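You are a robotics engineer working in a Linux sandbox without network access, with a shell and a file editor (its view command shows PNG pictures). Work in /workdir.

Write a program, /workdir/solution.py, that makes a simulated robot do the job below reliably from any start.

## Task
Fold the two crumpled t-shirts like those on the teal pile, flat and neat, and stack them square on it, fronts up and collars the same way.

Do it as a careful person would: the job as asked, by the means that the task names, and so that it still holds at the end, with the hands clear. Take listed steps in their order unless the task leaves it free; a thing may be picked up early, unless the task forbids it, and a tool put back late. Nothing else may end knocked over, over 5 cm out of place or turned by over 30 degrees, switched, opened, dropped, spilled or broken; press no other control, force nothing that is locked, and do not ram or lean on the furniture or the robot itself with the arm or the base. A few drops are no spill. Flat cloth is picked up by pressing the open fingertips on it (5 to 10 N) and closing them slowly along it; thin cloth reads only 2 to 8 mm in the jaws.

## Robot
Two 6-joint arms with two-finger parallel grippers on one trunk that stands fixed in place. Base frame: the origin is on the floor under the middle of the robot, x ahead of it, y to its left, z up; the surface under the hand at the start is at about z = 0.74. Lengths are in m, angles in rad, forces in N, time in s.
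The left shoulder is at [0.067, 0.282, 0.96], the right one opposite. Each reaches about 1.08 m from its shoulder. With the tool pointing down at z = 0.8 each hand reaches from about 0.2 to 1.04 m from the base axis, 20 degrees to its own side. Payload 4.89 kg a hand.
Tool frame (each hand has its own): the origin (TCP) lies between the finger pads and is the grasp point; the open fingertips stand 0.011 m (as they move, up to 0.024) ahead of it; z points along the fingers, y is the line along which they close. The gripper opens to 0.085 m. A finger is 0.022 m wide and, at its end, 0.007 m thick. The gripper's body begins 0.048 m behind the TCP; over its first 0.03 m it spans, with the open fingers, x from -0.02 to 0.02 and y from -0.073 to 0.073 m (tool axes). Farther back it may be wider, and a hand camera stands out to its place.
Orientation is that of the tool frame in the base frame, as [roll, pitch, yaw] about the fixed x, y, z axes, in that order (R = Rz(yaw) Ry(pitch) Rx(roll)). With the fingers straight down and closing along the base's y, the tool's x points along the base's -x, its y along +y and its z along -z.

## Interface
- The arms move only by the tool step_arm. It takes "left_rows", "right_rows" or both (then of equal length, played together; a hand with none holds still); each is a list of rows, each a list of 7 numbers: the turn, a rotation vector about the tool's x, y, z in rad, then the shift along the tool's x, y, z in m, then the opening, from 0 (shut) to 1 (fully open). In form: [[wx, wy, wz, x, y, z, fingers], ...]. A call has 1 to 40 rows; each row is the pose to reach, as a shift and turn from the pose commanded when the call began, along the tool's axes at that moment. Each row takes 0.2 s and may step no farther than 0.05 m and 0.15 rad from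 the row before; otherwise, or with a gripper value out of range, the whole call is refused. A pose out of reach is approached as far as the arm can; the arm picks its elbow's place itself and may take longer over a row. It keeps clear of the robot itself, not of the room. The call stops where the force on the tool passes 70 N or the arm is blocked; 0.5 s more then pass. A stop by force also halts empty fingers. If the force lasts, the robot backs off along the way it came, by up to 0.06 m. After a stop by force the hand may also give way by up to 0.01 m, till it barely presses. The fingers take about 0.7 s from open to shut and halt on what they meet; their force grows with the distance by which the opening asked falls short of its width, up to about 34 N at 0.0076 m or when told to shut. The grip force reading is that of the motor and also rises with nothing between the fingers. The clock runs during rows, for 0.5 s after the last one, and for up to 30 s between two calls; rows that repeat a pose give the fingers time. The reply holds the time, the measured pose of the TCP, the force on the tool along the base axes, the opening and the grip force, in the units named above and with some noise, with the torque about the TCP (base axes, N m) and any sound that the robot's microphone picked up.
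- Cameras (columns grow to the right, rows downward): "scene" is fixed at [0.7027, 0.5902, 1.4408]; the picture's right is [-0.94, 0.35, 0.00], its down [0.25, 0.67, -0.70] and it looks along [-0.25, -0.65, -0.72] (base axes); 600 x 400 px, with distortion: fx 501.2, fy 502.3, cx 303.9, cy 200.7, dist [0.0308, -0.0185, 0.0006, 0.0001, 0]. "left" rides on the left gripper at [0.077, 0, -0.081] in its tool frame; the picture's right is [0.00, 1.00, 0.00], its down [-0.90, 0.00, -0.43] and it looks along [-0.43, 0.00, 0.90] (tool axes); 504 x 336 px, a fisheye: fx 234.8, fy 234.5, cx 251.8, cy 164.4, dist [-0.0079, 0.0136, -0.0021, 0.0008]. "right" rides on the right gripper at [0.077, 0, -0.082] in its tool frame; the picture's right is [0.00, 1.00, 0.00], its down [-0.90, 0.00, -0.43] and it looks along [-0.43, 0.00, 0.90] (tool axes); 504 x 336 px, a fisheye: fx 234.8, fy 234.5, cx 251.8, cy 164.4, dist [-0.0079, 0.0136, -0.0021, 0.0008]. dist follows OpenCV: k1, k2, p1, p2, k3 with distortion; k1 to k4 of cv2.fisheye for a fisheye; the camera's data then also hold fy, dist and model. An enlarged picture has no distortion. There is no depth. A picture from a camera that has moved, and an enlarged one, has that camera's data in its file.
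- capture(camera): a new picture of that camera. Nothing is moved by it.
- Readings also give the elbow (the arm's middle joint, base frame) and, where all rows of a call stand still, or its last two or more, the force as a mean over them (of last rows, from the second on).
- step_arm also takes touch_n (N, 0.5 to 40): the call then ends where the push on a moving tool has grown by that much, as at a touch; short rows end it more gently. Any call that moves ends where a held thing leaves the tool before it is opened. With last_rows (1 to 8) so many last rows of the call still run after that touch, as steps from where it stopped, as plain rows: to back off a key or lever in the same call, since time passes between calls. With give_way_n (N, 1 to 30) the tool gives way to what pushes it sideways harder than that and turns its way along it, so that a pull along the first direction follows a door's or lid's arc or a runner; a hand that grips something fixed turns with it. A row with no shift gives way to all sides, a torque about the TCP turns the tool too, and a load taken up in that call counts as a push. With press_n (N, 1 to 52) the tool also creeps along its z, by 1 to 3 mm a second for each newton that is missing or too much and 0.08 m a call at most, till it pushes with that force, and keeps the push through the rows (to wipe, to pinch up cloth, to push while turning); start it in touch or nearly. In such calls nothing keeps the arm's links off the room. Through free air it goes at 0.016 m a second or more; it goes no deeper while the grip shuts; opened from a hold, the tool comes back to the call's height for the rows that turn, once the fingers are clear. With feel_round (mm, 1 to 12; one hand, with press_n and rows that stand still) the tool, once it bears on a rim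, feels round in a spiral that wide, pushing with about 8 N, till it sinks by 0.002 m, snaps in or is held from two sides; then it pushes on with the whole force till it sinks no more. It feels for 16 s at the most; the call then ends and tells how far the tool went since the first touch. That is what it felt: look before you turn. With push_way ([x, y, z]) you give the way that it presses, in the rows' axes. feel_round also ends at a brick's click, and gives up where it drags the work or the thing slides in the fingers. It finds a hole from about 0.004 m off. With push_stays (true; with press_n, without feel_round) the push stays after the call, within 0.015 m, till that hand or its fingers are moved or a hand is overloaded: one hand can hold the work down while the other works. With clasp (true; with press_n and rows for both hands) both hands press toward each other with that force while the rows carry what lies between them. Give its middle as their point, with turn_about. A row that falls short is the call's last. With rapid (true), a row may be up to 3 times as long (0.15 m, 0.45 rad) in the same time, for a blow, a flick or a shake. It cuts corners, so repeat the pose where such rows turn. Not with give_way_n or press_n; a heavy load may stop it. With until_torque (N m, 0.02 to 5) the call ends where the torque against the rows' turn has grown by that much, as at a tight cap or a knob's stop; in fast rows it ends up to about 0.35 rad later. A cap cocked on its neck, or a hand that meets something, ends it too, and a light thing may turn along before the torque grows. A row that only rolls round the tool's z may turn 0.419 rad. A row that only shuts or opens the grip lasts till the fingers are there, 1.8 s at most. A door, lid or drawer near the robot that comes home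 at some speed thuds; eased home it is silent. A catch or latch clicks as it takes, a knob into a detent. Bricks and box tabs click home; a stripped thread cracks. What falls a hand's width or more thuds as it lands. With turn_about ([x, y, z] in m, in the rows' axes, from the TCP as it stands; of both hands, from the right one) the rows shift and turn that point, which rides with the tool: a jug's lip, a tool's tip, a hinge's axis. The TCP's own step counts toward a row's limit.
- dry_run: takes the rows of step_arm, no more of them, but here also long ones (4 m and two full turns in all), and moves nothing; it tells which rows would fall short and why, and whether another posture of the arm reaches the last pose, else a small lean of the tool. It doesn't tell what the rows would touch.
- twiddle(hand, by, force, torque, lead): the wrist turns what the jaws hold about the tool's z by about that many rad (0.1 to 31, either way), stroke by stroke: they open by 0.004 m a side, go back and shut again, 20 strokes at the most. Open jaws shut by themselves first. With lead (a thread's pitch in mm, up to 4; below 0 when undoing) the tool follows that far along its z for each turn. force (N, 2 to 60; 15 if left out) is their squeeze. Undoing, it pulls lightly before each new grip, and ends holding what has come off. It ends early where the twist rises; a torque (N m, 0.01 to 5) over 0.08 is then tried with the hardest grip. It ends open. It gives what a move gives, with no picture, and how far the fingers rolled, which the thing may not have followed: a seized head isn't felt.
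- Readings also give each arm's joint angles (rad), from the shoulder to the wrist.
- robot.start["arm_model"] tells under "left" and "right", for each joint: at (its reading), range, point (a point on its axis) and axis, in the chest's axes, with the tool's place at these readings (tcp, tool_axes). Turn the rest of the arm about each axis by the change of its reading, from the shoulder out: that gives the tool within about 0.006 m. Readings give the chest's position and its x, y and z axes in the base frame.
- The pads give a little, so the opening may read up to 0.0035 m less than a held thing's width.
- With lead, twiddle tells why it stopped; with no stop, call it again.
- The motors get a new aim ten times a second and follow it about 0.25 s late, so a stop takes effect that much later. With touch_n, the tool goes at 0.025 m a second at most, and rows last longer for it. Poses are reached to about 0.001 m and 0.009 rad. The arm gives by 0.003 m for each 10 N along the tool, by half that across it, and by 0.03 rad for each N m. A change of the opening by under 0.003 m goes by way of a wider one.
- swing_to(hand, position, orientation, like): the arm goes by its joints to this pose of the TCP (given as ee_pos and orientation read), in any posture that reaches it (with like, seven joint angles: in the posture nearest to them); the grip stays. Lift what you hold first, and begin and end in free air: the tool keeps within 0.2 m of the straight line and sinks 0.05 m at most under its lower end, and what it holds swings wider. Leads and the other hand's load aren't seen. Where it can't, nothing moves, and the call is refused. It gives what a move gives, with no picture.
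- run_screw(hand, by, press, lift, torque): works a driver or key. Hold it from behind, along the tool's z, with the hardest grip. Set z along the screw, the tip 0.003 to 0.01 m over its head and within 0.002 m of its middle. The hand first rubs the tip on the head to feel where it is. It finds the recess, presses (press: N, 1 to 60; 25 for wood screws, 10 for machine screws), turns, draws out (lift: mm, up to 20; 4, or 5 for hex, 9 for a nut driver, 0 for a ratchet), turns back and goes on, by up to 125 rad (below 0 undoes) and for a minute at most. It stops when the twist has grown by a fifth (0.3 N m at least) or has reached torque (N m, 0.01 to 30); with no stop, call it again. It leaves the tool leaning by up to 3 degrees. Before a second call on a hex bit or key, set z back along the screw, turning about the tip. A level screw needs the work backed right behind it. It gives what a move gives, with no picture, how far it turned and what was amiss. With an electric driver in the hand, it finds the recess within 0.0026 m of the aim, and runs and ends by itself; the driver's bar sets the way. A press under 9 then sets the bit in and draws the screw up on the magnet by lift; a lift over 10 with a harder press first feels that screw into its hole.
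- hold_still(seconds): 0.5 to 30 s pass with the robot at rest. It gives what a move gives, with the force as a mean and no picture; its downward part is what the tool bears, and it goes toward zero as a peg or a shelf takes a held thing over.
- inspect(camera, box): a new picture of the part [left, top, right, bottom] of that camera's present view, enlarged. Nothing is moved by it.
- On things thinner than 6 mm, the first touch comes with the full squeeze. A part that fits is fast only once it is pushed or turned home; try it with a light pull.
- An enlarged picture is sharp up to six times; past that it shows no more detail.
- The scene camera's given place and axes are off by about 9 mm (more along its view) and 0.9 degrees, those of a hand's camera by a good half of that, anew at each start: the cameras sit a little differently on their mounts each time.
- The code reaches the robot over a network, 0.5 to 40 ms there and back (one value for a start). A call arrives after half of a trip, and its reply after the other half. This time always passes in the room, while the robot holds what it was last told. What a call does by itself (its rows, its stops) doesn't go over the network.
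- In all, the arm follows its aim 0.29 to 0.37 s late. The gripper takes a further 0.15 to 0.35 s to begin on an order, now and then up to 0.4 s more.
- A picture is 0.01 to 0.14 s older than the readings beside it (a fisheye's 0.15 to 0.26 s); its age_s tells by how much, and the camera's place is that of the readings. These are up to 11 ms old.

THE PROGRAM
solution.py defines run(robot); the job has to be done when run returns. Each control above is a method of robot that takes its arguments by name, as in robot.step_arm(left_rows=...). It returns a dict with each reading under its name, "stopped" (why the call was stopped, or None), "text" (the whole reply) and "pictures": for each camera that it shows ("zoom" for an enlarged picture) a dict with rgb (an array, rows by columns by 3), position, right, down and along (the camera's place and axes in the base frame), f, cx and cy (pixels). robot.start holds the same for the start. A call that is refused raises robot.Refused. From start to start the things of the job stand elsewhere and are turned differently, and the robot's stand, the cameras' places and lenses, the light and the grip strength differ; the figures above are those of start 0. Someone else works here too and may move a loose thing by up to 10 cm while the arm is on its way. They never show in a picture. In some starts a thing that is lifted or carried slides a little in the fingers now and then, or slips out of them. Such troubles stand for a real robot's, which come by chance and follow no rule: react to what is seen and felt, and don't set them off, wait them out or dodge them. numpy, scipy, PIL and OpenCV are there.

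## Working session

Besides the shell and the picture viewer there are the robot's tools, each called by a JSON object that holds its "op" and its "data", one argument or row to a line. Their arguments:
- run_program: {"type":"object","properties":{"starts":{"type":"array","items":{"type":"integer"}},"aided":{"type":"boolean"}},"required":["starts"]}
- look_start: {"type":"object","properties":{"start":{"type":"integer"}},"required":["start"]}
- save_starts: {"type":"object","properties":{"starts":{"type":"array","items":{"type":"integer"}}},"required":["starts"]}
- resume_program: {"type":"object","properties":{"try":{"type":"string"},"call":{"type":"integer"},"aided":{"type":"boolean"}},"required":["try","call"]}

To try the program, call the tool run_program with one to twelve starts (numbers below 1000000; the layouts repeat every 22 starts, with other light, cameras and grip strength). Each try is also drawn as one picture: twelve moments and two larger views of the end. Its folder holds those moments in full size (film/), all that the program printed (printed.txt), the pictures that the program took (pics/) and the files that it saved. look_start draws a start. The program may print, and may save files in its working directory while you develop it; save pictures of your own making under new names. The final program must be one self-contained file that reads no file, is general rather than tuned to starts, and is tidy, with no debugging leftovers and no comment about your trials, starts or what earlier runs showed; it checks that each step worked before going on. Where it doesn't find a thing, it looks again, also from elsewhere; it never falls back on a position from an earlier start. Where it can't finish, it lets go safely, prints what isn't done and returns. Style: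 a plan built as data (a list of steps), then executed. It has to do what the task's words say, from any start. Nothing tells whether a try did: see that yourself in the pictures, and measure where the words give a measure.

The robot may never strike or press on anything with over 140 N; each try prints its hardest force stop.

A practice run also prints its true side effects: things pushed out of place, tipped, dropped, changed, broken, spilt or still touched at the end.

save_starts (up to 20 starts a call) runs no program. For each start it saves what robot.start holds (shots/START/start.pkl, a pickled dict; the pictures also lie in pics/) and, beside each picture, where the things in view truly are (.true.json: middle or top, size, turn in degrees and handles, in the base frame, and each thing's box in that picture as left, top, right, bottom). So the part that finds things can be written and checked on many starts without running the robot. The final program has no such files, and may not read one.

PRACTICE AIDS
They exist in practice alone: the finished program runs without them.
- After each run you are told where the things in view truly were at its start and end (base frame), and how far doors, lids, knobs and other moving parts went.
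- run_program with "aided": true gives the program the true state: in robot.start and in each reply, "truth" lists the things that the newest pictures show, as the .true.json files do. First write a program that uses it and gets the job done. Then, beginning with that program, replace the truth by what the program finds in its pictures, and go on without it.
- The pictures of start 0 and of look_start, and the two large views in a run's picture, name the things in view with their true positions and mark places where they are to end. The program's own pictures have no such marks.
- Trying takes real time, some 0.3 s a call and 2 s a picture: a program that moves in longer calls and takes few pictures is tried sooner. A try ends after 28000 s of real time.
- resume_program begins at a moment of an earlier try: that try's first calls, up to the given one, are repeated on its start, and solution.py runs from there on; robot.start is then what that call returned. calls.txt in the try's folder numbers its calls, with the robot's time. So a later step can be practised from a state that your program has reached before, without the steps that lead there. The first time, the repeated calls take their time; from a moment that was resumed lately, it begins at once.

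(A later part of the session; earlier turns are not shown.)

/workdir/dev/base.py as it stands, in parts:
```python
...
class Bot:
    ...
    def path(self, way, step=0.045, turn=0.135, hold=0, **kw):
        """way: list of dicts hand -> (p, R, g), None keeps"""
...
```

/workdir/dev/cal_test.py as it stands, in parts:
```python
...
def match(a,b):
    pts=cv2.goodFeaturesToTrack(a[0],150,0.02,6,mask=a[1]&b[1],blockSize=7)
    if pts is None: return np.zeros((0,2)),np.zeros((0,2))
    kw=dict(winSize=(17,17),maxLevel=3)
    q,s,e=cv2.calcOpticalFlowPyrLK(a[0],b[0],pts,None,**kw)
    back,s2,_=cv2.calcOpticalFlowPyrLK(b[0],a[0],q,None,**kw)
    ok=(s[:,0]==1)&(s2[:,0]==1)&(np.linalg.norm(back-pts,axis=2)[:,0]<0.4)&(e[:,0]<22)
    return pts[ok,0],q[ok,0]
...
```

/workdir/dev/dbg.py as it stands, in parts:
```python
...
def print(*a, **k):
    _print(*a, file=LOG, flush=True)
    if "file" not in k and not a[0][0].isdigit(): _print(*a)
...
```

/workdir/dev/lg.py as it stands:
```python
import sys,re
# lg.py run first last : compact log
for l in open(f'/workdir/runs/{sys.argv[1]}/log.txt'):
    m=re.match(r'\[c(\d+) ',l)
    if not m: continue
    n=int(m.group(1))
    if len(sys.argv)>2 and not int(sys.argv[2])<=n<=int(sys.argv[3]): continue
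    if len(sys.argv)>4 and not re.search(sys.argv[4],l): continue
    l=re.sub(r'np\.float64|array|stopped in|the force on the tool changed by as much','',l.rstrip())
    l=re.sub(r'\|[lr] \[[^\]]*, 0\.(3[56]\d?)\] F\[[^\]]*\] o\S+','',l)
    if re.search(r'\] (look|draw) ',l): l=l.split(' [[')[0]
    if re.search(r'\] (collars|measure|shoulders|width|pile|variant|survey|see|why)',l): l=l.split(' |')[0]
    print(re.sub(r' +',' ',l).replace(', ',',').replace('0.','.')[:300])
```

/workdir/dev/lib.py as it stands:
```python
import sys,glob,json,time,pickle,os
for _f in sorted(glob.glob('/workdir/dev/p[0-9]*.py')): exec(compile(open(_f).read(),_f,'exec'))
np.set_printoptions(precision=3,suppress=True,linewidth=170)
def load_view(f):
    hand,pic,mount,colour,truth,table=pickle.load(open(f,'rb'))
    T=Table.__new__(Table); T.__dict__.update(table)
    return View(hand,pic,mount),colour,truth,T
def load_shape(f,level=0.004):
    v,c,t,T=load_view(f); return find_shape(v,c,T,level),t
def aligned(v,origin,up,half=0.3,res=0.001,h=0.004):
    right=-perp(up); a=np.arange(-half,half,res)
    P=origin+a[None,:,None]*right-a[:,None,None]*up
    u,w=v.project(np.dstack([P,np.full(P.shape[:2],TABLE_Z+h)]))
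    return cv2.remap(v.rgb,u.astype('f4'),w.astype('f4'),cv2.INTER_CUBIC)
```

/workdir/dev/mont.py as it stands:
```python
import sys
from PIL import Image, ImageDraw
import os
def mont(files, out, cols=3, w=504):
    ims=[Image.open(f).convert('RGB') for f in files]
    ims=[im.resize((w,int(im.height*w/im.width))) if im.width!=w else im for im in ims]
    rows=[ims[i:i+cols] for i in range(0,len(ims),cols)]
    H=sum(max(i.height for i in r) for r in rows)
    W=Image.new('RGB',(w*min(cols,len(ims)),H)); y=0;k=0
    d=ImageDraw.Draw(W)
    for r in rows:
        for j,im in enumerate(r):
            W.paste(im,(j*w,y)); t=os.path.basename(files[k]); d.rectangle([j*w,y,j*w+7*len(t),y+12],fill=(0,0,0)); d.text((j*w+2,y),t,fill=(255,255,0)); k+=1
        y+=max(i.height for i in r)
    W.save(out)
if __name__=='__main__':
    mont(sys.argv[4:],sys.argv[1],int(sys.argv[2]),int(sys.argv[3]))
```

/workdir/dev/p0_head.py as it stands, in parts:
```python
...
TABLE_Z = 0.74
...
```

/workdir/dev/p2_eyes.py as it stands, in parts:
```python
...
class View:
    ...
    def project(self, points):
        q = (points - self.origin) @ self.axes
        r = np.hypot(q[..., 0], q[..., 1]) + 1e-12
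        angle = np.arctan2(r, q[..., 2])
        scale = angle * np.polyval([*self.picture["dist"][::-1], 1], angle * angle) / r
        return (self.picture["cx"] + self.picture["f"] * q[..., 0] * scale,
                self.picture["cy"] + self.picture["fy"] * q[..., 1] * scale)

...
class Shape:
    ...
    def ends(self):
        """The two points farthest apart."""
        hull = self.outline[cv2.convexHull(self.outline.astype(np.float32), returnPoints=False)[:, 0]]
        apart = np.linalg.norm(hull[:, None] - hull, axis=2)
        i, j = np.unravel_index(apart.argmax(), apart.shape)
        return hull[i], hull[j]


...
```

View /workdir/m3.png

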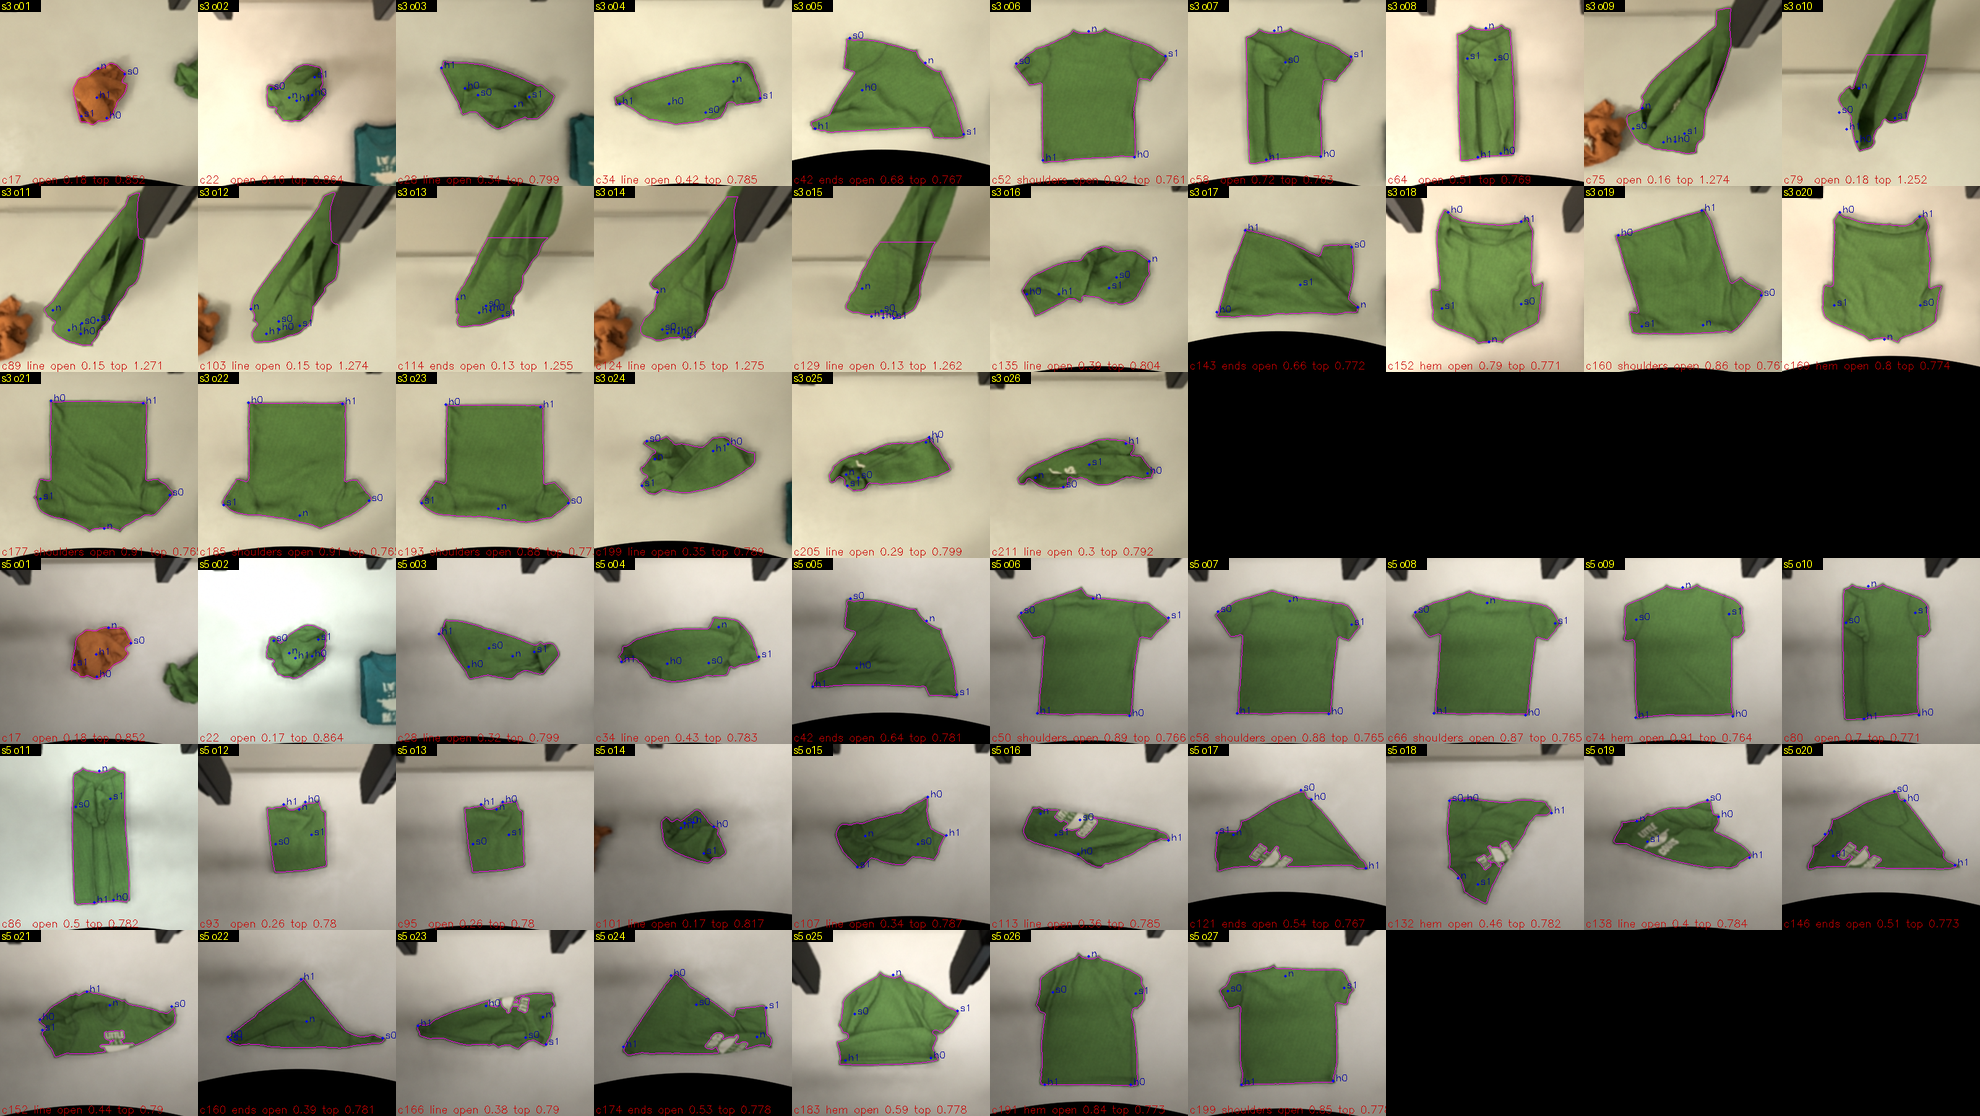

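View /workdir/m2.png

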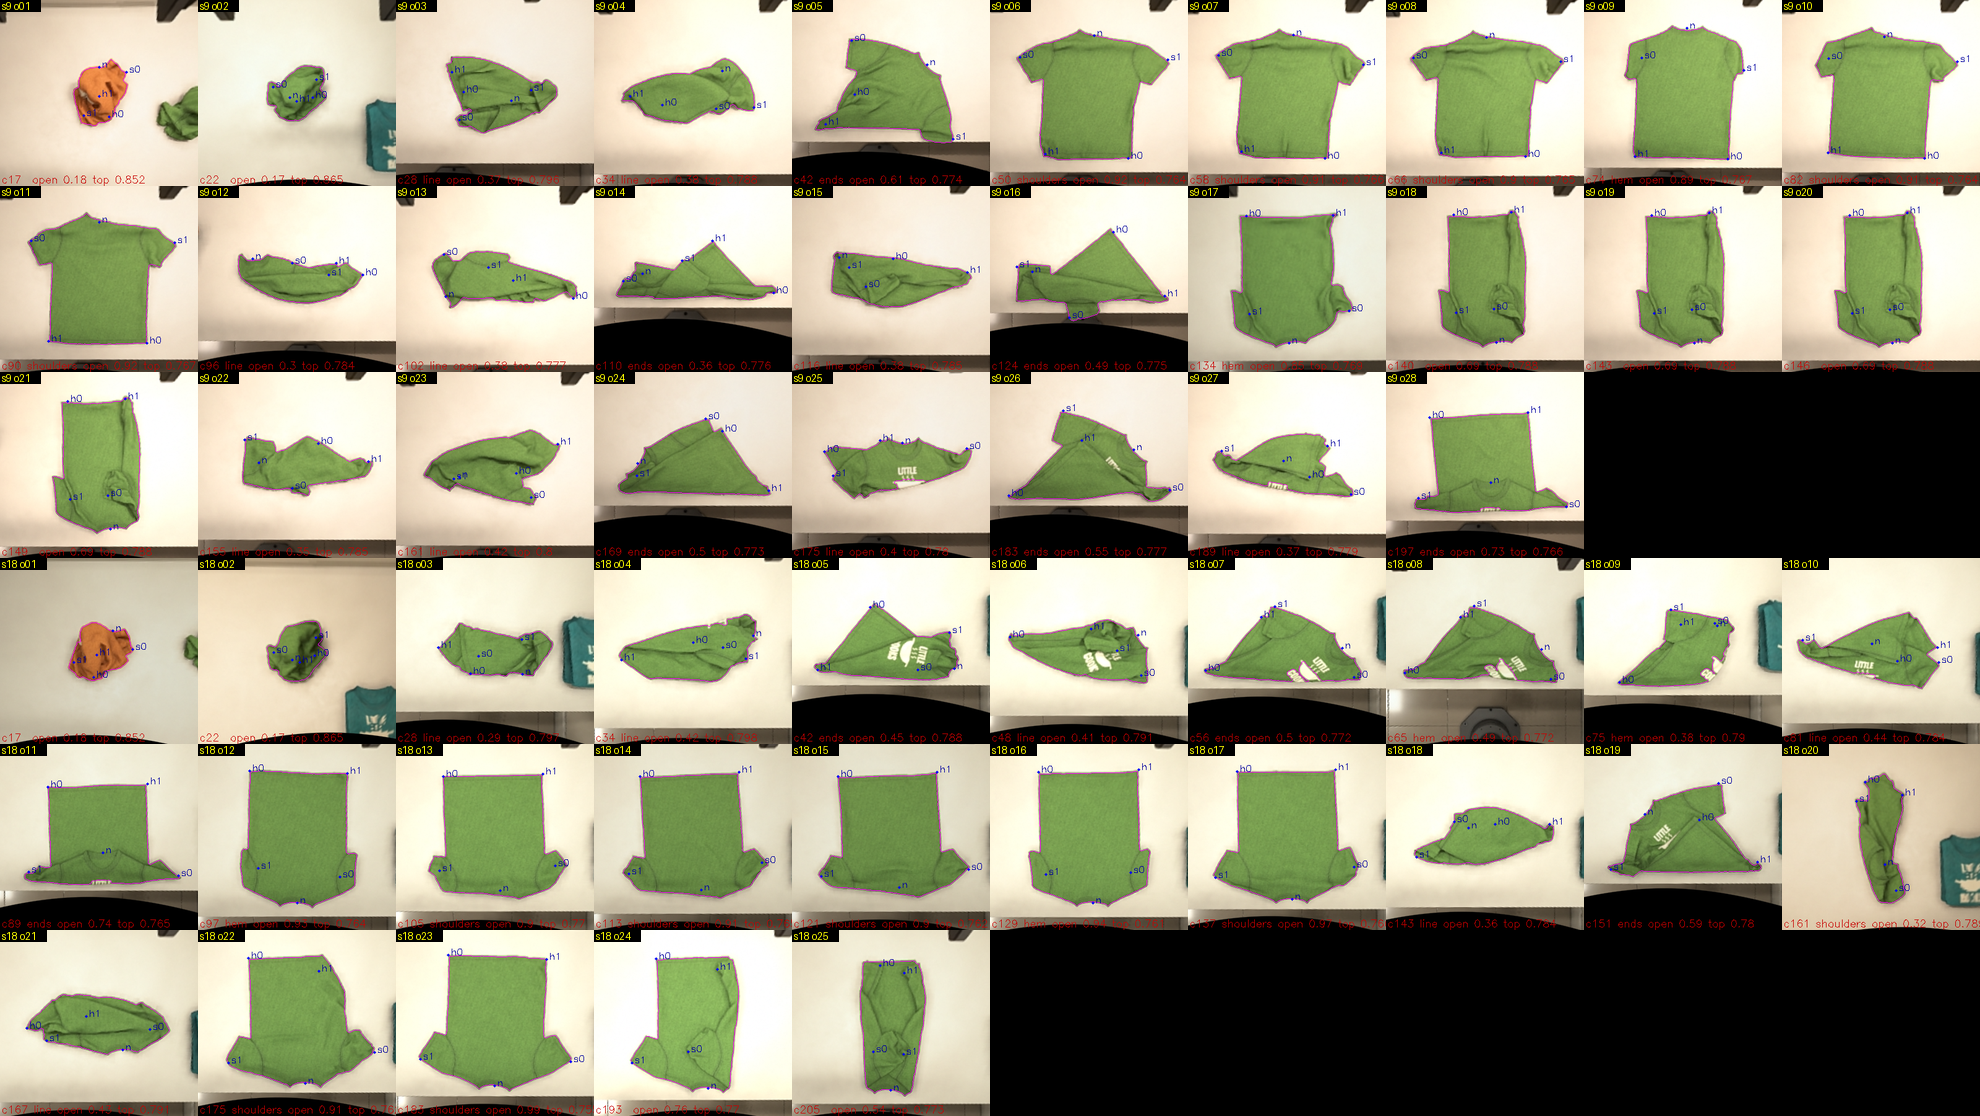

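```bash
cd /workdir; python3 dev/lg.py 013_start3 1 17 survey; python3 dev/lg.py 013_start3 45 53 | cut -c1-260; python3 dev/lg.py 013_start3 64 76 | cut -c1-260;  echo; python3 dev/lg.py 013_start5 1 17 survey; python3 dev/lg.py 013_start5 86 93| cut -c1-260; echo; python3 dev/lg.py 013_start9 134 143| cut -c1-260; grep -n -i -E "168|force" runs/013_start3/calls.txt runs/013_start3/printed.txt | head; head -3 runs/013_start3/calls.txt | cut -c1-300
```

```text
[c15 9s/62] survey {'teal': ([ .39184954,-.43682129]),'green': ([ .58726712,-.16563616]),'orange': ([.51450229,.19059759])} {'near': .18799999999999994,'far': .8820000000000001,'left': .7460000000000001} [.56 . ] 
[c45 88s/1624] carried |l [.563,.147,.451] F[-.4,-.7,-.3] o.0025 |r [.558,-.149,.449] F[-.6,.2,-.3] o.003
[c46 89s/1652] carried row 1 (left hand): |l [.56,.168,.454] F[.0,-1.9,-1.2] o.0025 |r [.56,-.167,.453] F[.3,1.7,-.2] o.003
[c47 93s/1723] carried row 15 (right hand): the arm was blocked; the commanded pos |l [.707,.17,.012] F[.5,-2.0,.0] o.0025 |r [.714,-.164,.013] F[.5,1.3,-.6] o.003
[c52 100s/1762] look o06 green [.57 .007] area .1353 len .519 True open .92 top .761
[c52 100s/1763] see collar .0014 hem (.0026,[.87,.96],2,.018,False)
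[c52 100s/1763] body [.78 .019] 1.7 .0037 low [-.42,-.422,-.425] sides [[.122,.227,.148,.151,.152],[-.171,-.248,-.161,-.15,-.149]] top [-.016,-.012,-.015,-.015,-.031]
[c53 103s/1789] over {'right': (([.37 ,.151]),([2.,.,.])),'left': (([.648,.235]),([2.,.,.]))} |l [.649,.239,.007] F[-.3,-.4,-.6] o.0383 |r [.376,.148,.002] F[-.1,.3,1.3] o.0317
[c64 127s/2224] look o08 green [.559 .012] area .0735 len .454 True open .51 top .769
[c64 127s/2224] body [.778 .015] 1.1 .0026 low [-.419,-.423,-.434] sides [[.09,.091,.092,.09,.088],[-.083,-.088,-.091,-.091,-.086]] top [-.018,-.001,-.012,-.005,-.023]
[c65 130s/2245] over {'left': (([.352,.073]),([-89.,.,.])),'right': (([ .369,-.059]),([91.,.,.]))} |l [.352,.066,.003] F[-1.0,-.5,3.3] o.0358 |r [.366,-.061,.006] F[-.6,.0,.5] o.0361
[c66 133s/2326] pinched |l [.37,.073,.004] F[-1.8,-1.0,9.1] o.0032 |r [.387,-.059,.004] F[-3.0,.2,8.5] o.0037
[c67 138s/2498] carried row 17 (left hand): the arm was blocked (hand on something |l [.74,.079,.08] F[-.5,.3,-.1] o.0032 |r [.734,-.047,.064] F[.1,.4,.7] o.0037
[c75 150s/2799] look o09 green [.629 .352] area .0779 len .522 False open .16 top 1.274
[c75 150s/2799] body [.819 .233] -33.2 .0178 low [-.402,-.427,-.422] sides [[.048,.072,.095,.105,.102],[-.059,-.078,-.091,-.132,-.073]] top [-.1,-.019,.058,-.057,-.1]

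[c15 9s/65] survey {'teal': ([ .39057272,-.53503035]),'green': ([ .49255203,-.2476926 ]),'orange': ([.58049298,.07655084])} {'near': .18399999999999994,'far': .8820000000000001,'left': .6480000000000001} [.56 . ] 
[c86 180s/3157] look o11 green [.546 .002] area .0737 len .454 True open .5 top .782
[c86 180s/3157] body [.765 .013] 2.6 .0031 low [-.43,-.427,-.431] sides [[.078,.084,.087,.09,.09],[-.091,-.087,-.086,-.089,-.089]] top [-.009,.003,-.007,.003,-.095]
[c87 183s/3176] over {'left': (([.342,.06 ]),([-87.,.,.])),'right': (([ .35 ,-.071]),([93.,.,.]))} |l [.342,.059,.005] F[-.4,-.1,.4] o.0361 |r [.35,-.07,.008] F[-.1,.4,.1] o.0364
[c88 186s/3231] pinched |l [.36,.06,.004] F[-3.3,-.6,7.8] o.0035 |r [.368,-.071,.004] F[-2.0,-.1,6.2] o.008
[c89 191s/3338] carried row 17 (right hand): the arm was blocked (hand on something |l [.741,.079,.062] F[-.8,-1.0,-.5] o.0035 |r [.732,-.051,.065] F[-.2,-.2,.0] o.0034
[c93 195s/3416] look o12 green [.668 .01 ] area .0371 len .267 True open .26 top .78
[c93 195s/3416] body [.978 .021] 2.0 .0854 low [-.15,-.15,-.15] sides [[.0,.0,.0,.091,.082],[.0,.0,.0,-.092,-.09]] top [-.1,-.1,-.1,-.1,-.1]

[c134 296s/4821] look o17 green [.699 .002] area .1241 len .488 True open .85 top .769
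[c134 296s/4821] see collar .0032 hem (.0037,[.54,.52],-179,.012,False)
[c134 296s/4821] body [ .48 -.006] -178.5 .0045 low [-.424,-.42,-.421] sides [[.114,.207,.142,.15,.148],[-.148,-.18,-.15,-.148,-.149]] top [-.02,-.007,-.017,-.013,-.033]
[c135 300s/4840] over {'left': (([ .888,-.13 ]),([ 2.,3.,.])),'right': (([ .618,-.197]),([2.,.,.]))} |l [.891,-.128,.009] F[-1.1,-.5,1.5] o.0321 |r [.616,-.198,.004] F[-.3,.4,-.4] o.0383
[c136 302s/4890] pinched |l [.893,-.115,.008] F[-1.3,.0,7.0] o.0047 |r [.618,-.178,.002] F[1.2,-2.0,5.8] o.0037
[c137 306s/4953] carried |l [.886,-.051,.013] F[.1,-.4,.7] o.0043 |r [.612,-.003,.014] F[-.5,.0,.0] o.0029
[c137 306s/4953] laid |l [.886,-.051,.013] F[.1,-.4,.7] o.0043 |r [.612,-.003,.014] F[-.5,.0,.0] o.0029
[c140 310s/4999] look o18 green [.697 .03 ] area .1011 len .454 True open .69 top .788
[c140 310s/4999] body [ .482 -.017] -177.5 .0043 low [-.421,-.422,-.429] sides [[.083,.088,.092,.095,.078],[-.157,-.185,-.156,-.152,-.151]] top [-.015,-.002,-.014,-.017,-.07]
[c141 312s/5007] over {'right': (([.878,.143]),([ 3.,3.,.])),'left': (([.66 ,.169]),([3.,.,.]))} |l [.66,.168,.111] F[1.1,.0,-.6] o.0384 |r [.847,.103,.13] F[-.1,.2,-.1] o.0327
[c143 316s/5016] look o19 green [.698 .029] area .1011 len .454 True open .69 top .788
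[c143 316s/5016] body [ .483 -.016] -177.8 .0044 low [-.42,-.421,-.428] sides [[.085,.089,.093,.095,.079],[-.157,-.185,-.156,-.152,-.15]] top [-.015,-.002,-.014,-.018,-.038]
runs/013_start3/calls.txt:168:168 334.7 s step_arm
1 1.5 s step_arm
2 1.5 s capture
3 1.6 s capture
```

```bash
cd /workdir; python3 - <<'EOF'
import re
for s in (0,13):
    prev=None; out=[]
    for l in open(f'runs/013_start{s}/log.txt'):
        m=re.match(r'\[c(\d+) (\d+)s/(\d+)\] (\w+)',l)
        if m:
            t,r=int(m[2]),int(m[3])
            if prev and t>prev[0]: out.append((m[4],t-prev[0],r-prev[1]))
            prev=(t,r)
    import collections
    d=collections.defaultdict(lambda:[0,0,0])
    for k,t,r in out: d[k][0]+=t; d[k][1]+=r; d[k][2]+=1
    print(s,{k:(v[2],v[0],round(v[1]/v[0],1)) for k,v in d.items()})
EOF
python3 dev/lg.py 013_start0 22 50 | cut -c1-200; ls runs/013_start3/film | head -20
```

```text
0 {'look': (29, 136, 10.7), 'carried': (49, 160, 24.5), 'over': (24, 68, 6.8), 'pinched': (24, 69, 23.5)}
13 {'look': (28, 134, 10.9), 'carried': (45, 147, 24.4), 'over': (24, 67, 7.4), 'pinched': (24, 73, 23.9)}
[c22 30s/376] look o02 green [ .681 -.06 ] area .0232 len .207 True open .17 top .865
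[c22 30s/376] see collar None hem None
[c22 30s/376] move line |r [.674,-.105,.455] F[-.4,.2,.5] o.085
[c23 32s/406] over {'right': (([ .765,-.093]),([-29.,.,.]))} |r [.766,-.093,.003] F[-1.1,-.5,9.3] o.0424
[c24 35s/484] pinched |r [.761,-.101,.006] F[.5,2.0,8.1] o.0067
[c25 40s/672] carried |r [.559,-.159,.015] F[-.9,1.4,5.8] o.0058
[c28 44s/731] look o03 green [ .537 -.045] area .0479 len .360 True open .33 top .796
[c28 44s/731] see collar None hem None
[c28 44s/731] move line |l [.614,.079,.433] F[.0,.2,.6] o.0851 
[c29 47s/753] over {'left': (([.61 ,.099]),([-108.,.,.]))} |l [.609,.089,.014] F[.3,.1,-.4] o.0422 
[c30 49s/820] pinched |l [.62,.095,.005] F[.1,-.5,6.7] o.0072 
[c31 54s/940] carried |l [.561,.302,.015] F[-.9,-.5,-.9] o.003 
[c34 58s/991] look o04 green [.555 .107] area .0511 len .441 True open .36 top .792
[c34 58s/991] see collar None hem None
[c34 58s/991] move ends |l [.617,.073,.437] F[-.8,-.4,.3] o.085 
[c35 61s/1006] over {'left': (([.545,.312]),([-99.,.,.])),'right': (([ .603,-.081]),([96.,.,.]))} |l [.541,.31,.006] F[.3,.4,1.1] o.042 |r [.6,-.088,.001] F[.0,-.8,.1] o.0419
[c36 64s/1072] pinched |l [.555,.31,.004] F[-1.8,.9,7.0] o.0062 |r [.594,-.081,.0] F[2.2,-.9,5.4] o.0036
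[c37 66s/1134] carried |l [.559,.268,.414] F[-.5,.1,.0] o.0046 |r [.563,-.124,.417] F[.1,-1.0,.0] o.0036
[c38 69s/1190] carried row 2 (right hand): the force on the tool changed by as muc |l [.557,.306,.419] F[.1,-2.5,-.2] o.0046 |r [.56,-.161,.418] F[.9,2.1,-.1] o.0036
[c39 72s/1282] carried |l [.376,.301,.016] F[.3,-2.0,.8] o.0046 |r [.365,-.159,.015] F[.9,1.8,.5] o.0036
[c42 78s/1333] look o05 green [.466 .059] area .0979 len .479 True open .68 top .781
[c42 78s/1333] see collar .0032 hem None
[c42 78s/1333] move shoulders |l [.613,.067,.441] F[-.2,.1,-.2] o.0851 
[c43 82s/1361] over {'left': (([.632,.093]),([-133.,.,.])),'right': (([ .423,-.136]),([47.,.,.]))} |l [.635,.1,.003] F[-.8,.2,.5] o.0359 |r [.427,-.136,.002] F[.6,.6,1.1] o.0365
[c44 85s/1440] pinched |l [.619,.105,.002] F[.6,-1.2,6.1] o.0028 |r [.411,-.124,.002] F[.8,-1.1,8.4] o.004
[c45 88s/1497] carried |l [.564,.221,.443] F[.4,.5,-.1] o.0028 |r [.563,-.084,.437] F[.4,-.7,.1] o.0034
[c46 90s/1529] carried row 1 (left hand): |l [.56,.243,.446] F[.5,-3.0,.4] o.0028 |r [.561,-.098,.445] F[1.6,2.2,.2] o.0034
[c47 94s/1628] carried |l [.705,.241,.013] F[.0,-1.0,.4] o.0028 |r [.702,-.093,.02] F[.0,1.4,-.1] o.0034
[c50 100s/1667] look o06 green [.562 .078] area .1296 len .508 True open .89 top .763
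[c50 100s/1667] see collar .0065 hem (.0028,[.84,.97],3,.127,False)
[c50 100s/1667] move shoulders |l [.606,.075,.443] F[-.1,.8,.7] o.0851 
00_0s.png
01_32s.png
02_52s.png
03_83s.png
04_103s.png
05_138s.png
06_166s.png
07_206s.png
08_246s.png
09_311s.png
10_369s.png
11_436s.png
```

```bash
cd /workdir; python3 dev/lg.py 013_start3 76 135 | grep -v " see " | cut -c1-230; grep -i "force" runs/013_start13/log.txt | grep -v "changed by" | cut -c1-260 | head
```

```text
[c79 153s/2860] look o10 green [.817 .122] area .0518 len .376 True open .18 top 1.252
[c79 153s/2860] move line |l [.72,.267,.497] F[.4,.0,.7] o.0847 
[c80 156s/2926] over {'left': (([.653,.179]),([-21.,.,.]))} |l [.652,.175,.007] F[-1.2,.2,8.9] o.042 
[c81 159s/3033] pinched |l [.656,.188,.007] F[.0,-1.6,5.5] o.0072 
[c82 164s/3139] carried |l [.561,.23,.014] F[.3,-.8,2.5] o.0069 
[c89 172s/3288] look o11 green [.662 .32 ] area .0747 len .531 False open .15 top 1.271
[c89 172s/3288] move line |l [.522,.464,.518] F[.0,.5,-.1] o.0848 
[c90 175s/3339] over {'left': (([.788,.201]),([-76.,.,.]))} |l [.786,.201,.004] F[-.6,.2,1.1] o.0422 
[c91 178s/3406] pinched |l [.779,.198,.003] F[1.0,.6,5.1] o.0 
[c92 180s/3451] over {'left': (([.785,.209]),([-76.,.,.]))} |l [.784,.21,.003] F[.1,1.8,3.5] o.0466 
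[c93 182s/3498] pinched |l [.777,.207,.004] F[2.3,.0,8.1] o.0 
[c94 184s/3538] over {'left': (([.783,.218]),([-76.,.,.]))} |l [.781,.218,.002] F[-.7,.8,5.1] o.0503 
[c95 187s/3588] pinched |l [.775,.216,.005] F[1.7,.1,9.3] o.0035 
[c96 192s/3678] carried |l [.557,.23,.014] F[-.2,.3,-.1] o.0025 
[c103 200s/3827] look o12 green [.656 .285] area .0705 len .545 False open .15 top 1.274
[c103 200s/3827] move ends |l [.5,.44,.521] F[.0,-.3,-.5] o.0852 
[c104 203s/3903] over {'left': (([.542,.41 ]),([-77.,.,.])),'right': (([.74 ,.175]),([93.,.,.]))} |l [.546,.413,.014] F[-2.6,2.6,19.7] o.0425 |r [.738,.176,.005] F[-.5,1.1,.6] o.0417
[c105 206s/4033] pinched |l [.55,.412,.018] F[-1.4,.8,6.4] o.0074 |r [.732,.175,-.0] F[2.1,1.5,6.3] o.0
[c106 209s/4112] over {'right': (([.74 ,.184]),([93.,.,.]))} |l [.55,.412,.018] F[-1.2,.8,6.9] o.0074 |r [.739,.185,.001] F[.0,-1.3,-.3] o.0463
[c107 212s/4232] pinched |l [.55,.412,.018] F[-1.7,.4,6.2] o.0074 |r [.731,.184,-.0] F[1.4,-.1,1.8] o.0
[c108 214s/4300] over {'right': (([.739,.193]),([93.,.,.]))} |l [.55,.412,.018] F[-1.8,.0,6.8] o.0074 |r [.738,.194,-.001] F[.1,.3,-.8] o.0501
[c109 217s/4391] pinched |l [.55,.412,.018] F[-.1,.7,6.4] o.0074 |r [.732,.193,-.0] F[4.0,1.2,9.6] o.0
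[c114 223s/4522] look o13 green [.807 .122] area .0507 len .403 True open .13 top 1.255
[c114 223s/4522] move line |l [.722,.229,.496] F[.9,.5,-1.6] o.0852 
[c115 225s/4566] over {'left': (([.673,.217]),([-3.,.,.]))} |l [.676,.219,.008] F[-.6,.6,8.5] o.0424 
[c116 228s/4630] pinched |l [.677,.225,.007] F[-1.5,-.4,5.6] o.0053 
[c117 233s/4733] carried |l [.559,.229,.017] F[.4,-.4,.7] o.0032 
[c124 241s/4889] look o14 green [.675 .338] area .0723 len .541 False open .15 top 1.275
[c124 241s/4889] move line |l [.52,.468,.519] F[.3,.4,-.3] o.0852 
[c125 243s/4926] over {'left': (([.873,.256]),([53.,.,.]))} row 7 (left hand): the force on the tool passed its limit a |l [.842,.268,.141] F[-16.7,2.7,7.1] o.0428 
[c129 246s/4977] look o15 green [.822 .17 ] area .0478 len .359 True open .13 top 1.262
[c129 246s/4977] move line |l [.719,.278,.499] F[.7,-1.2,.3] o.0853 
[c130 249s/5032] over {'left': (([.72,.15]),([-1.,.,.]))} |l [.719,.151,.01] F[-.7,-.1,12.9] o.0424 
[c131 251s/5103] pinched |l [.72,.16,.01] F[-1.0,-1.3,6.7] o.0053 
[c132 256s/5204] carried |l [.561,.23,.016] F[.0,.0,-.8] o.003 
[c135 260s/5232] look o16 green [.575 .043] area .0551 len .421 True open .39 top .804
[c135 260s/5232] move ends |l [.602,.019,.445] F[-1.5,.2,1.0] o.0851 
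```

```bash
cd /workdir; ls runs/013_start3/pics | sed -n 1,200p | tr '\n' ' ' | cut -c1-1500; python3 dev/mont.py m.png 3 600 runs/013_start3/film/05_138s.png runs/013_start3/film/06_166s.png runs/013_start3/film/07_206s.png runs/013_start0/k01.png runs/013_start0/k02.png runs/013_start13/k02.png
```

```text
000_left.json 000_left.png 000_right.json 000_right.png 000_scene.json 000_scene.png 002_left.json 002_left.png 003_right.json 003_right.png 005_left.json 005_left.png 006_right.json 006_right.png 009_left.json 009_left.png 010_right.json 010_right.png 012_left.json 012_left.png 013_right.json 013_right.png 015_left.json 015_left.png 016_right.json 016_right.png 019_left.json 019_left.png 026_right.json 026_right.png 034_left.json 034_left.png 042_left.json 042_left.png 052_left.json 052_left.png 063_right.json 063_right.png 065_left.json 065_left.png 073_left.json 073_left.png 081_right.json 081_right.png 090_left.json 090_left.png 092_right.json 092_right.png 094_left.json 094_left.png 096_left.json 096_left.png 098_left.json 098_left.png 106_left.json 106_left.png 108_right.json 108_right.png 110_left.json 110_left.png 123_left.json 123_left.png 125_right.json 125_right.png 127_left.json 127_left.png 138_left.json 138_left.png 140_left.json 140_left.png 147_left.json 147_left.png 149_right.json 149_right.png 151_left.json 151_left.png 154_left.json 154_left.png 157_left.json 157_left.png 164_left.json 164_left.png 173_left.json 173_left.png 183_right.json 183_right.png 192_left.json 192_left.png 202_right.json 202_right.png 211_left.json 211_left.png 220_left.json 220_left.png 229_left.json 229_left.png 235_left.json 235_left.png 242_left.json 242_left.png 249_left.json 249_left.png 
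```

View /workdir/m.png

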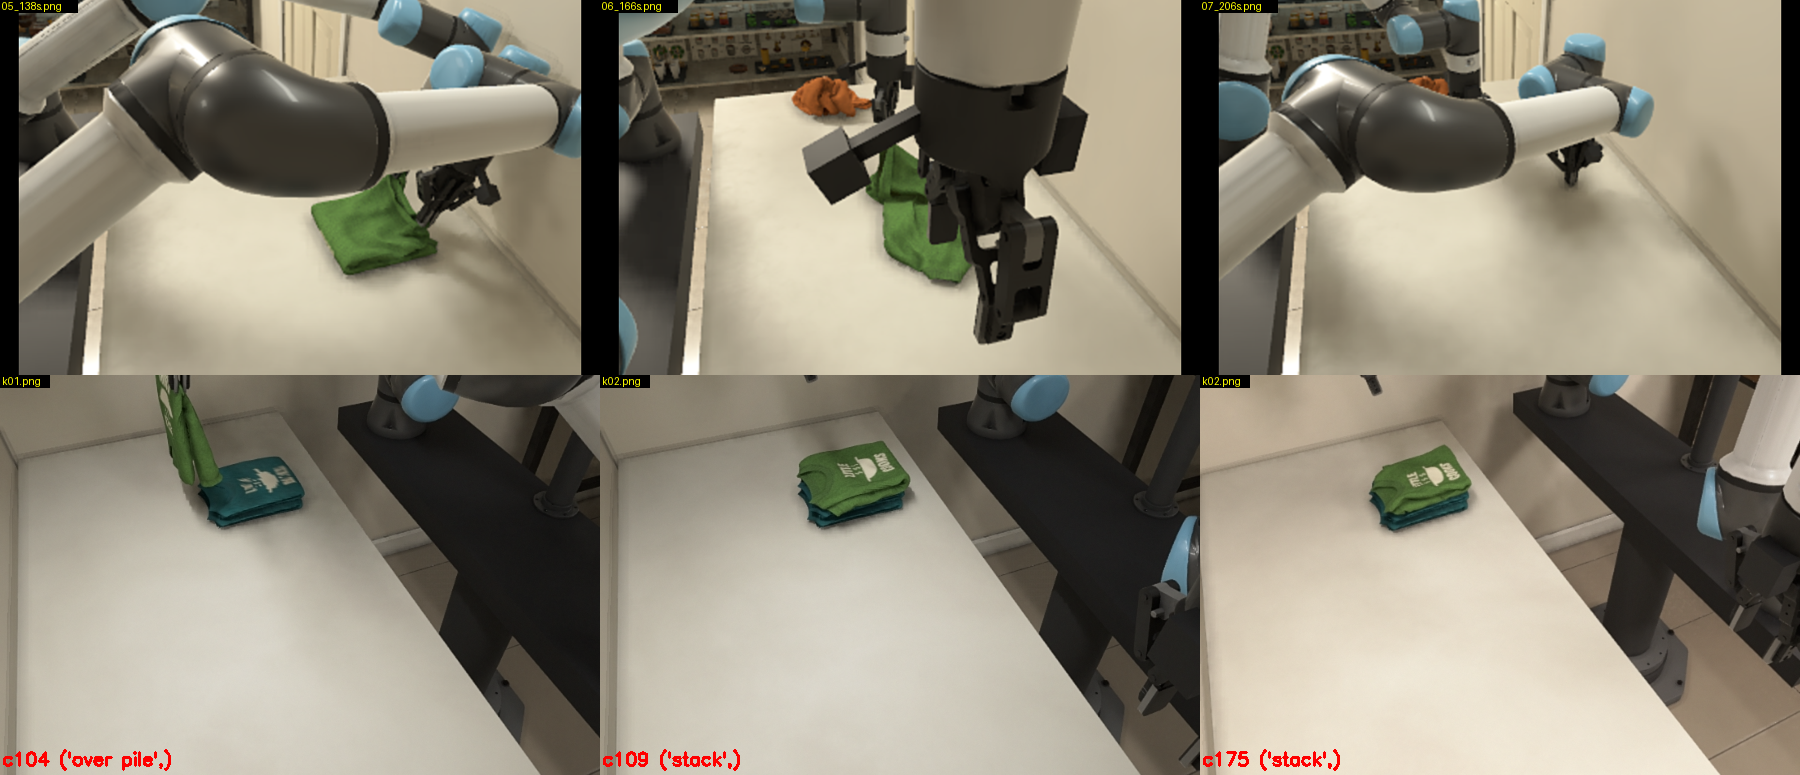

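```bash
cd /workdir; cat dev/big.py; ls runs; for d in runs/*; do echo -n "$d $(ls $d/v*.pkl 2>/dev/null | wc -l); "; done; grep -h "look o" runs/007_start0/log.txt runs/008_start0/log.txt 2>/dev/null | head -3 | cut -c1-200; cat dev/t_hem.py | head -40
```

```text
import sys; exec(open('/workdir/dev/lib.py').read())
# big.py cols half file...
cols,half=int(sys.argv[1]),float(sys.argv[2]); ims=[]
for f in sys.argv[3:]:
    s,t=load_shape('/workdir/runs/'+f+'.pkl'); im=aligned(s.view,s.centre,X,half,half/220,0.008)[:440,:440].copy()
    im=np.clip(im*(200/np.percentile(im,70)),0,255).astype('u1'); cv2.putText(im,f,(3,14),0,0.5,(0,0,200),1); ims.append(im)
ims+=[ims[0]*0]*(-len(ims)%cols)
cv2.imwrite('/workdir/m.png',np.vstack([np.hstack(ims[i:i+cols]) for i in range(0,len(ims),cols)])[:,:,::-1])
002_start0
003_start0
004_start0
004_start1
004_start4
005_start0
005_start10
005_start13
005_start14
005_start18
005_start3
005_start5
005_start9
006_start0
006_start1
006_start13
006_start18
006_start2
006_start3
007_start0
007_start1
007_start13
007_start18
007_start2
007_start3
008_start0
008_start1
008_start13
008_start18
008_start2
008_start3
009_start0
010_start0
011_start0
012_start0
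013_start0
013_start13
013_start18
013_start3
013_start5
013_start9
runs/002_start0 0; runs/003_start0 0; runs/004_start0 0; runs/004_start1 0; runs/004_start4 0; runs/005_start0 0; runs/005_start10 0; runs/005_start13 0; runs/005_start14 0; runs/005_start18 0; runs/005_start3 0; runs/005_start5 0; runs/005_start9 0; runs/006_start0 7; runs/006_start1 7; runs/006_start13 6; runs/006_start18 2; runs/006_start2 7; runs/006_start3 7; runs/007_start0 11; runs/007_start1 17; runs/007_start13 12; runs/007_start18 2; runs/007_start2 11; runs/007_start3 6; runs/008_start0 12; runs/008_start1 12; runs/008_start13 13; runs/008_start18 12; runs/008_start2 12; runs/008_start3 12; runs/009_start0 4; runs/010_start0 2; runs/011_start0 3; runs/012_start0 2; runs/013_start0 29; runs/013_start13 28; runs/013_start18 25; runs/013_start3 26; runs/013_start5 27; runs/013_start9 28; [c17 20s/54] look o01 green [ 0.677 -0.063] area 0.0210 len 0.198 True open 0.17 top 0.865 [[0.685, -0.111, 0.741], [0.655, -0.068, 0.742], [0.67, 0.021, 0.749], [0.743, -0.103, 0.741]] [0.659, -0.042
[c22 34s/240] look o02 orange [0.717 0.224] area 0.0248 len 0.219 True open 0.19 top 0.852 [[0.632, 0.208, 0.742], [0.702, 0.229, 0.741], [0.765, 0.129, 0.741], [0.65, 0.287, 0.741]] [0.794, 0.212, 0.
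[c29 49s/450] look o03 orange [0.604 0.126] area 0.0547 len 0.409 True open 0.38 top 0.787 [[0.546, 0.088, 0.748], [0.638, -0.059, 0.742], [0.639, -0.016, 0.741], [0.544, 0.304, 0.747]] [0.59, 0.153, 
exec(open('/workdir/dev/lib.py').read())
for f in sorted(glob.glob('/workdir/runs/00[6-9]*/v*.pkl')):
    s,t=load_shape(f)
    if not t or s.area<0.055 or s.colour=='teal': continue
    h=np.array(t['own_corners'])[:2,:2]; out=[]
    for run,inw in straight_edges(s,0.24,0.36):
        e=min(max(dist(run[0],a),dist(run[-1],b)) for a,b in (h,h[::-1])); d,at=stitching(s,run,inw)
        out.append(f"{'HEM' if e<0.04 else 'no '} L{dist(run[0],run[-1]):.3f} dip{d:.3f}@{at*1000:.0f}")
    vis=0.26<dist(*h) and (s.outside(h)>-0.012).all()
    if out or vis: print(f[14:-4],s.colour[0],f"{s.area:.3f}",'vis' if vis else '   ',' | '.join(out))
```

```bash
cd /workdir; cat dev/lib.py; cat > dev/ds.py <<'EOF'
exec(open('/workdir/dev/lib.py').read())
import re
# dataset: (file, tag of the move before, shape, truth)
def dataset(pattern='0*'):
    out=[]
    for d in sorted(glob.glob(f'/workdir/runs/{pattern}')):
        if not os.path.exists(d+'/log.txt'): continue
        tag=''; tags={}
        for l in open(d+'/log.txt'):
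            m=re.search(r'\] (move|variant) (\w+)',l)
            if m: tag=m[2]
            m=re.search(r'\] look o(\d+)',l)
            if m: tags[m[1]]=tag; tag=''
        for f in sorted(glob.glob(d+'/v*.pkl')):
            out.append((f,tags.get(f[-6:-4],'')))
    return out
def tile(f,s,t,half=0.3,px=200,marks=True):
    k=half/px*2
    u,v=np.meshgrid(np.arange(px),np.arange(px))
    xy=np.dstack([s.centre[0]+(px/2-v)*k,s.centre[1]+(px/2-u)*k,np.full(u.shape,TABLE_Z+0.006)])
    a,b=s.view.project(xy); im=cv2.remap(s.view.rgb,a.astype('f4'),b.astype('f4'),cv2.INTER_CUBIC)
    im=np.clip(im*(215/np.percentile(im,70)),0,255).astype('u1')
    P=lambda q:(int(px/2-(q[1]-s.centre[1])/k),int(px/2-(q[0]-s.centre[0])/k))
    if t and marks and 'neck' in t:
        for lab,q in zip('hhssn',t['own_corners']+[t['neck']]): cv2.circle(im,P(q),2,(0,0,255),-1); cv2.putText(im,lab,(P(q)[0]+3,P(q)[1]),0,0.45,(0,0,200),1)
    cv2.putText(im,f[14:-4].replace('_start','s'),(2,11),0,0.4,(0,0,0),1)
    return im,P
def save(ims,cols,name='m.png'):
    ims=ims+[ims[0]*0]*(-len(ims)%cols)
    cv2.imwrite('/workdir/'+name,np.vstack([np.hstack(ims[i:i+cols]) for i in range(0,len(ims),cols)])[:,:,::-1])
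EOF
cat > /tmp/t.py <<'EOF'
import os
exec(open('/workdir/dev/ds.py').read())
ims=[]; keep=[]
for f,tag in dataset():
    s,t=load_shape(f)
    if not t or 'neck' not in t or t['top_z']>0.9 or s.area<0.055: continue
    if tag=='ends' or (tag=='' and '013' not in f and s.area<0.112):
        ims.append(tile(f,s,t,0.31,220)[0]); keep.append(f)
print(len(ims)); save(ims[:63],9); pickle.dump(keep,open('/tmp/ends.pkl','wb'))
EOF
time python3 /tmp/t.py
```

```text
import sys,glob,json,time,pickle,os
for _f in sorted(glob.glob('/workdir/dev/p[0-9]*.py')): exec(compile(open(_f).read(),_f,'exec'))
np.set_printoptions(precision=3,suppress=True,linewidth=170)
def load_view(f):
    hand,pic,mount,colour,truth,table=pickle.load(open(f,'rb'))
    T=Table.__new__(Table); T.__dict__.update(table)
    return View(hand,pic,mount),colour,truth,T
def load_shape(f,level=0.004):
    v,c,t,T=load_view(f); return find_shape(v,c,T,level),t
def aligned(v,origin,up,half=0.3,res=0.001,h=0.004):
    right=-perp(up); a=np.arange(-half,half,res)
    P=origin+a[None,:,None]*right-a[:,None,None]*up
    u,w=v.project(np.dstack([P,np.full(P.shape[:2],TABLE_Z+h)]))
    return cv2.remap(v.rgb,u.astype('f4'),w.astype('f4'),cv2.INTER_CUBIC)
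81
real	0m42.033s
user	0m41.021s
sys	0m5.590s
```

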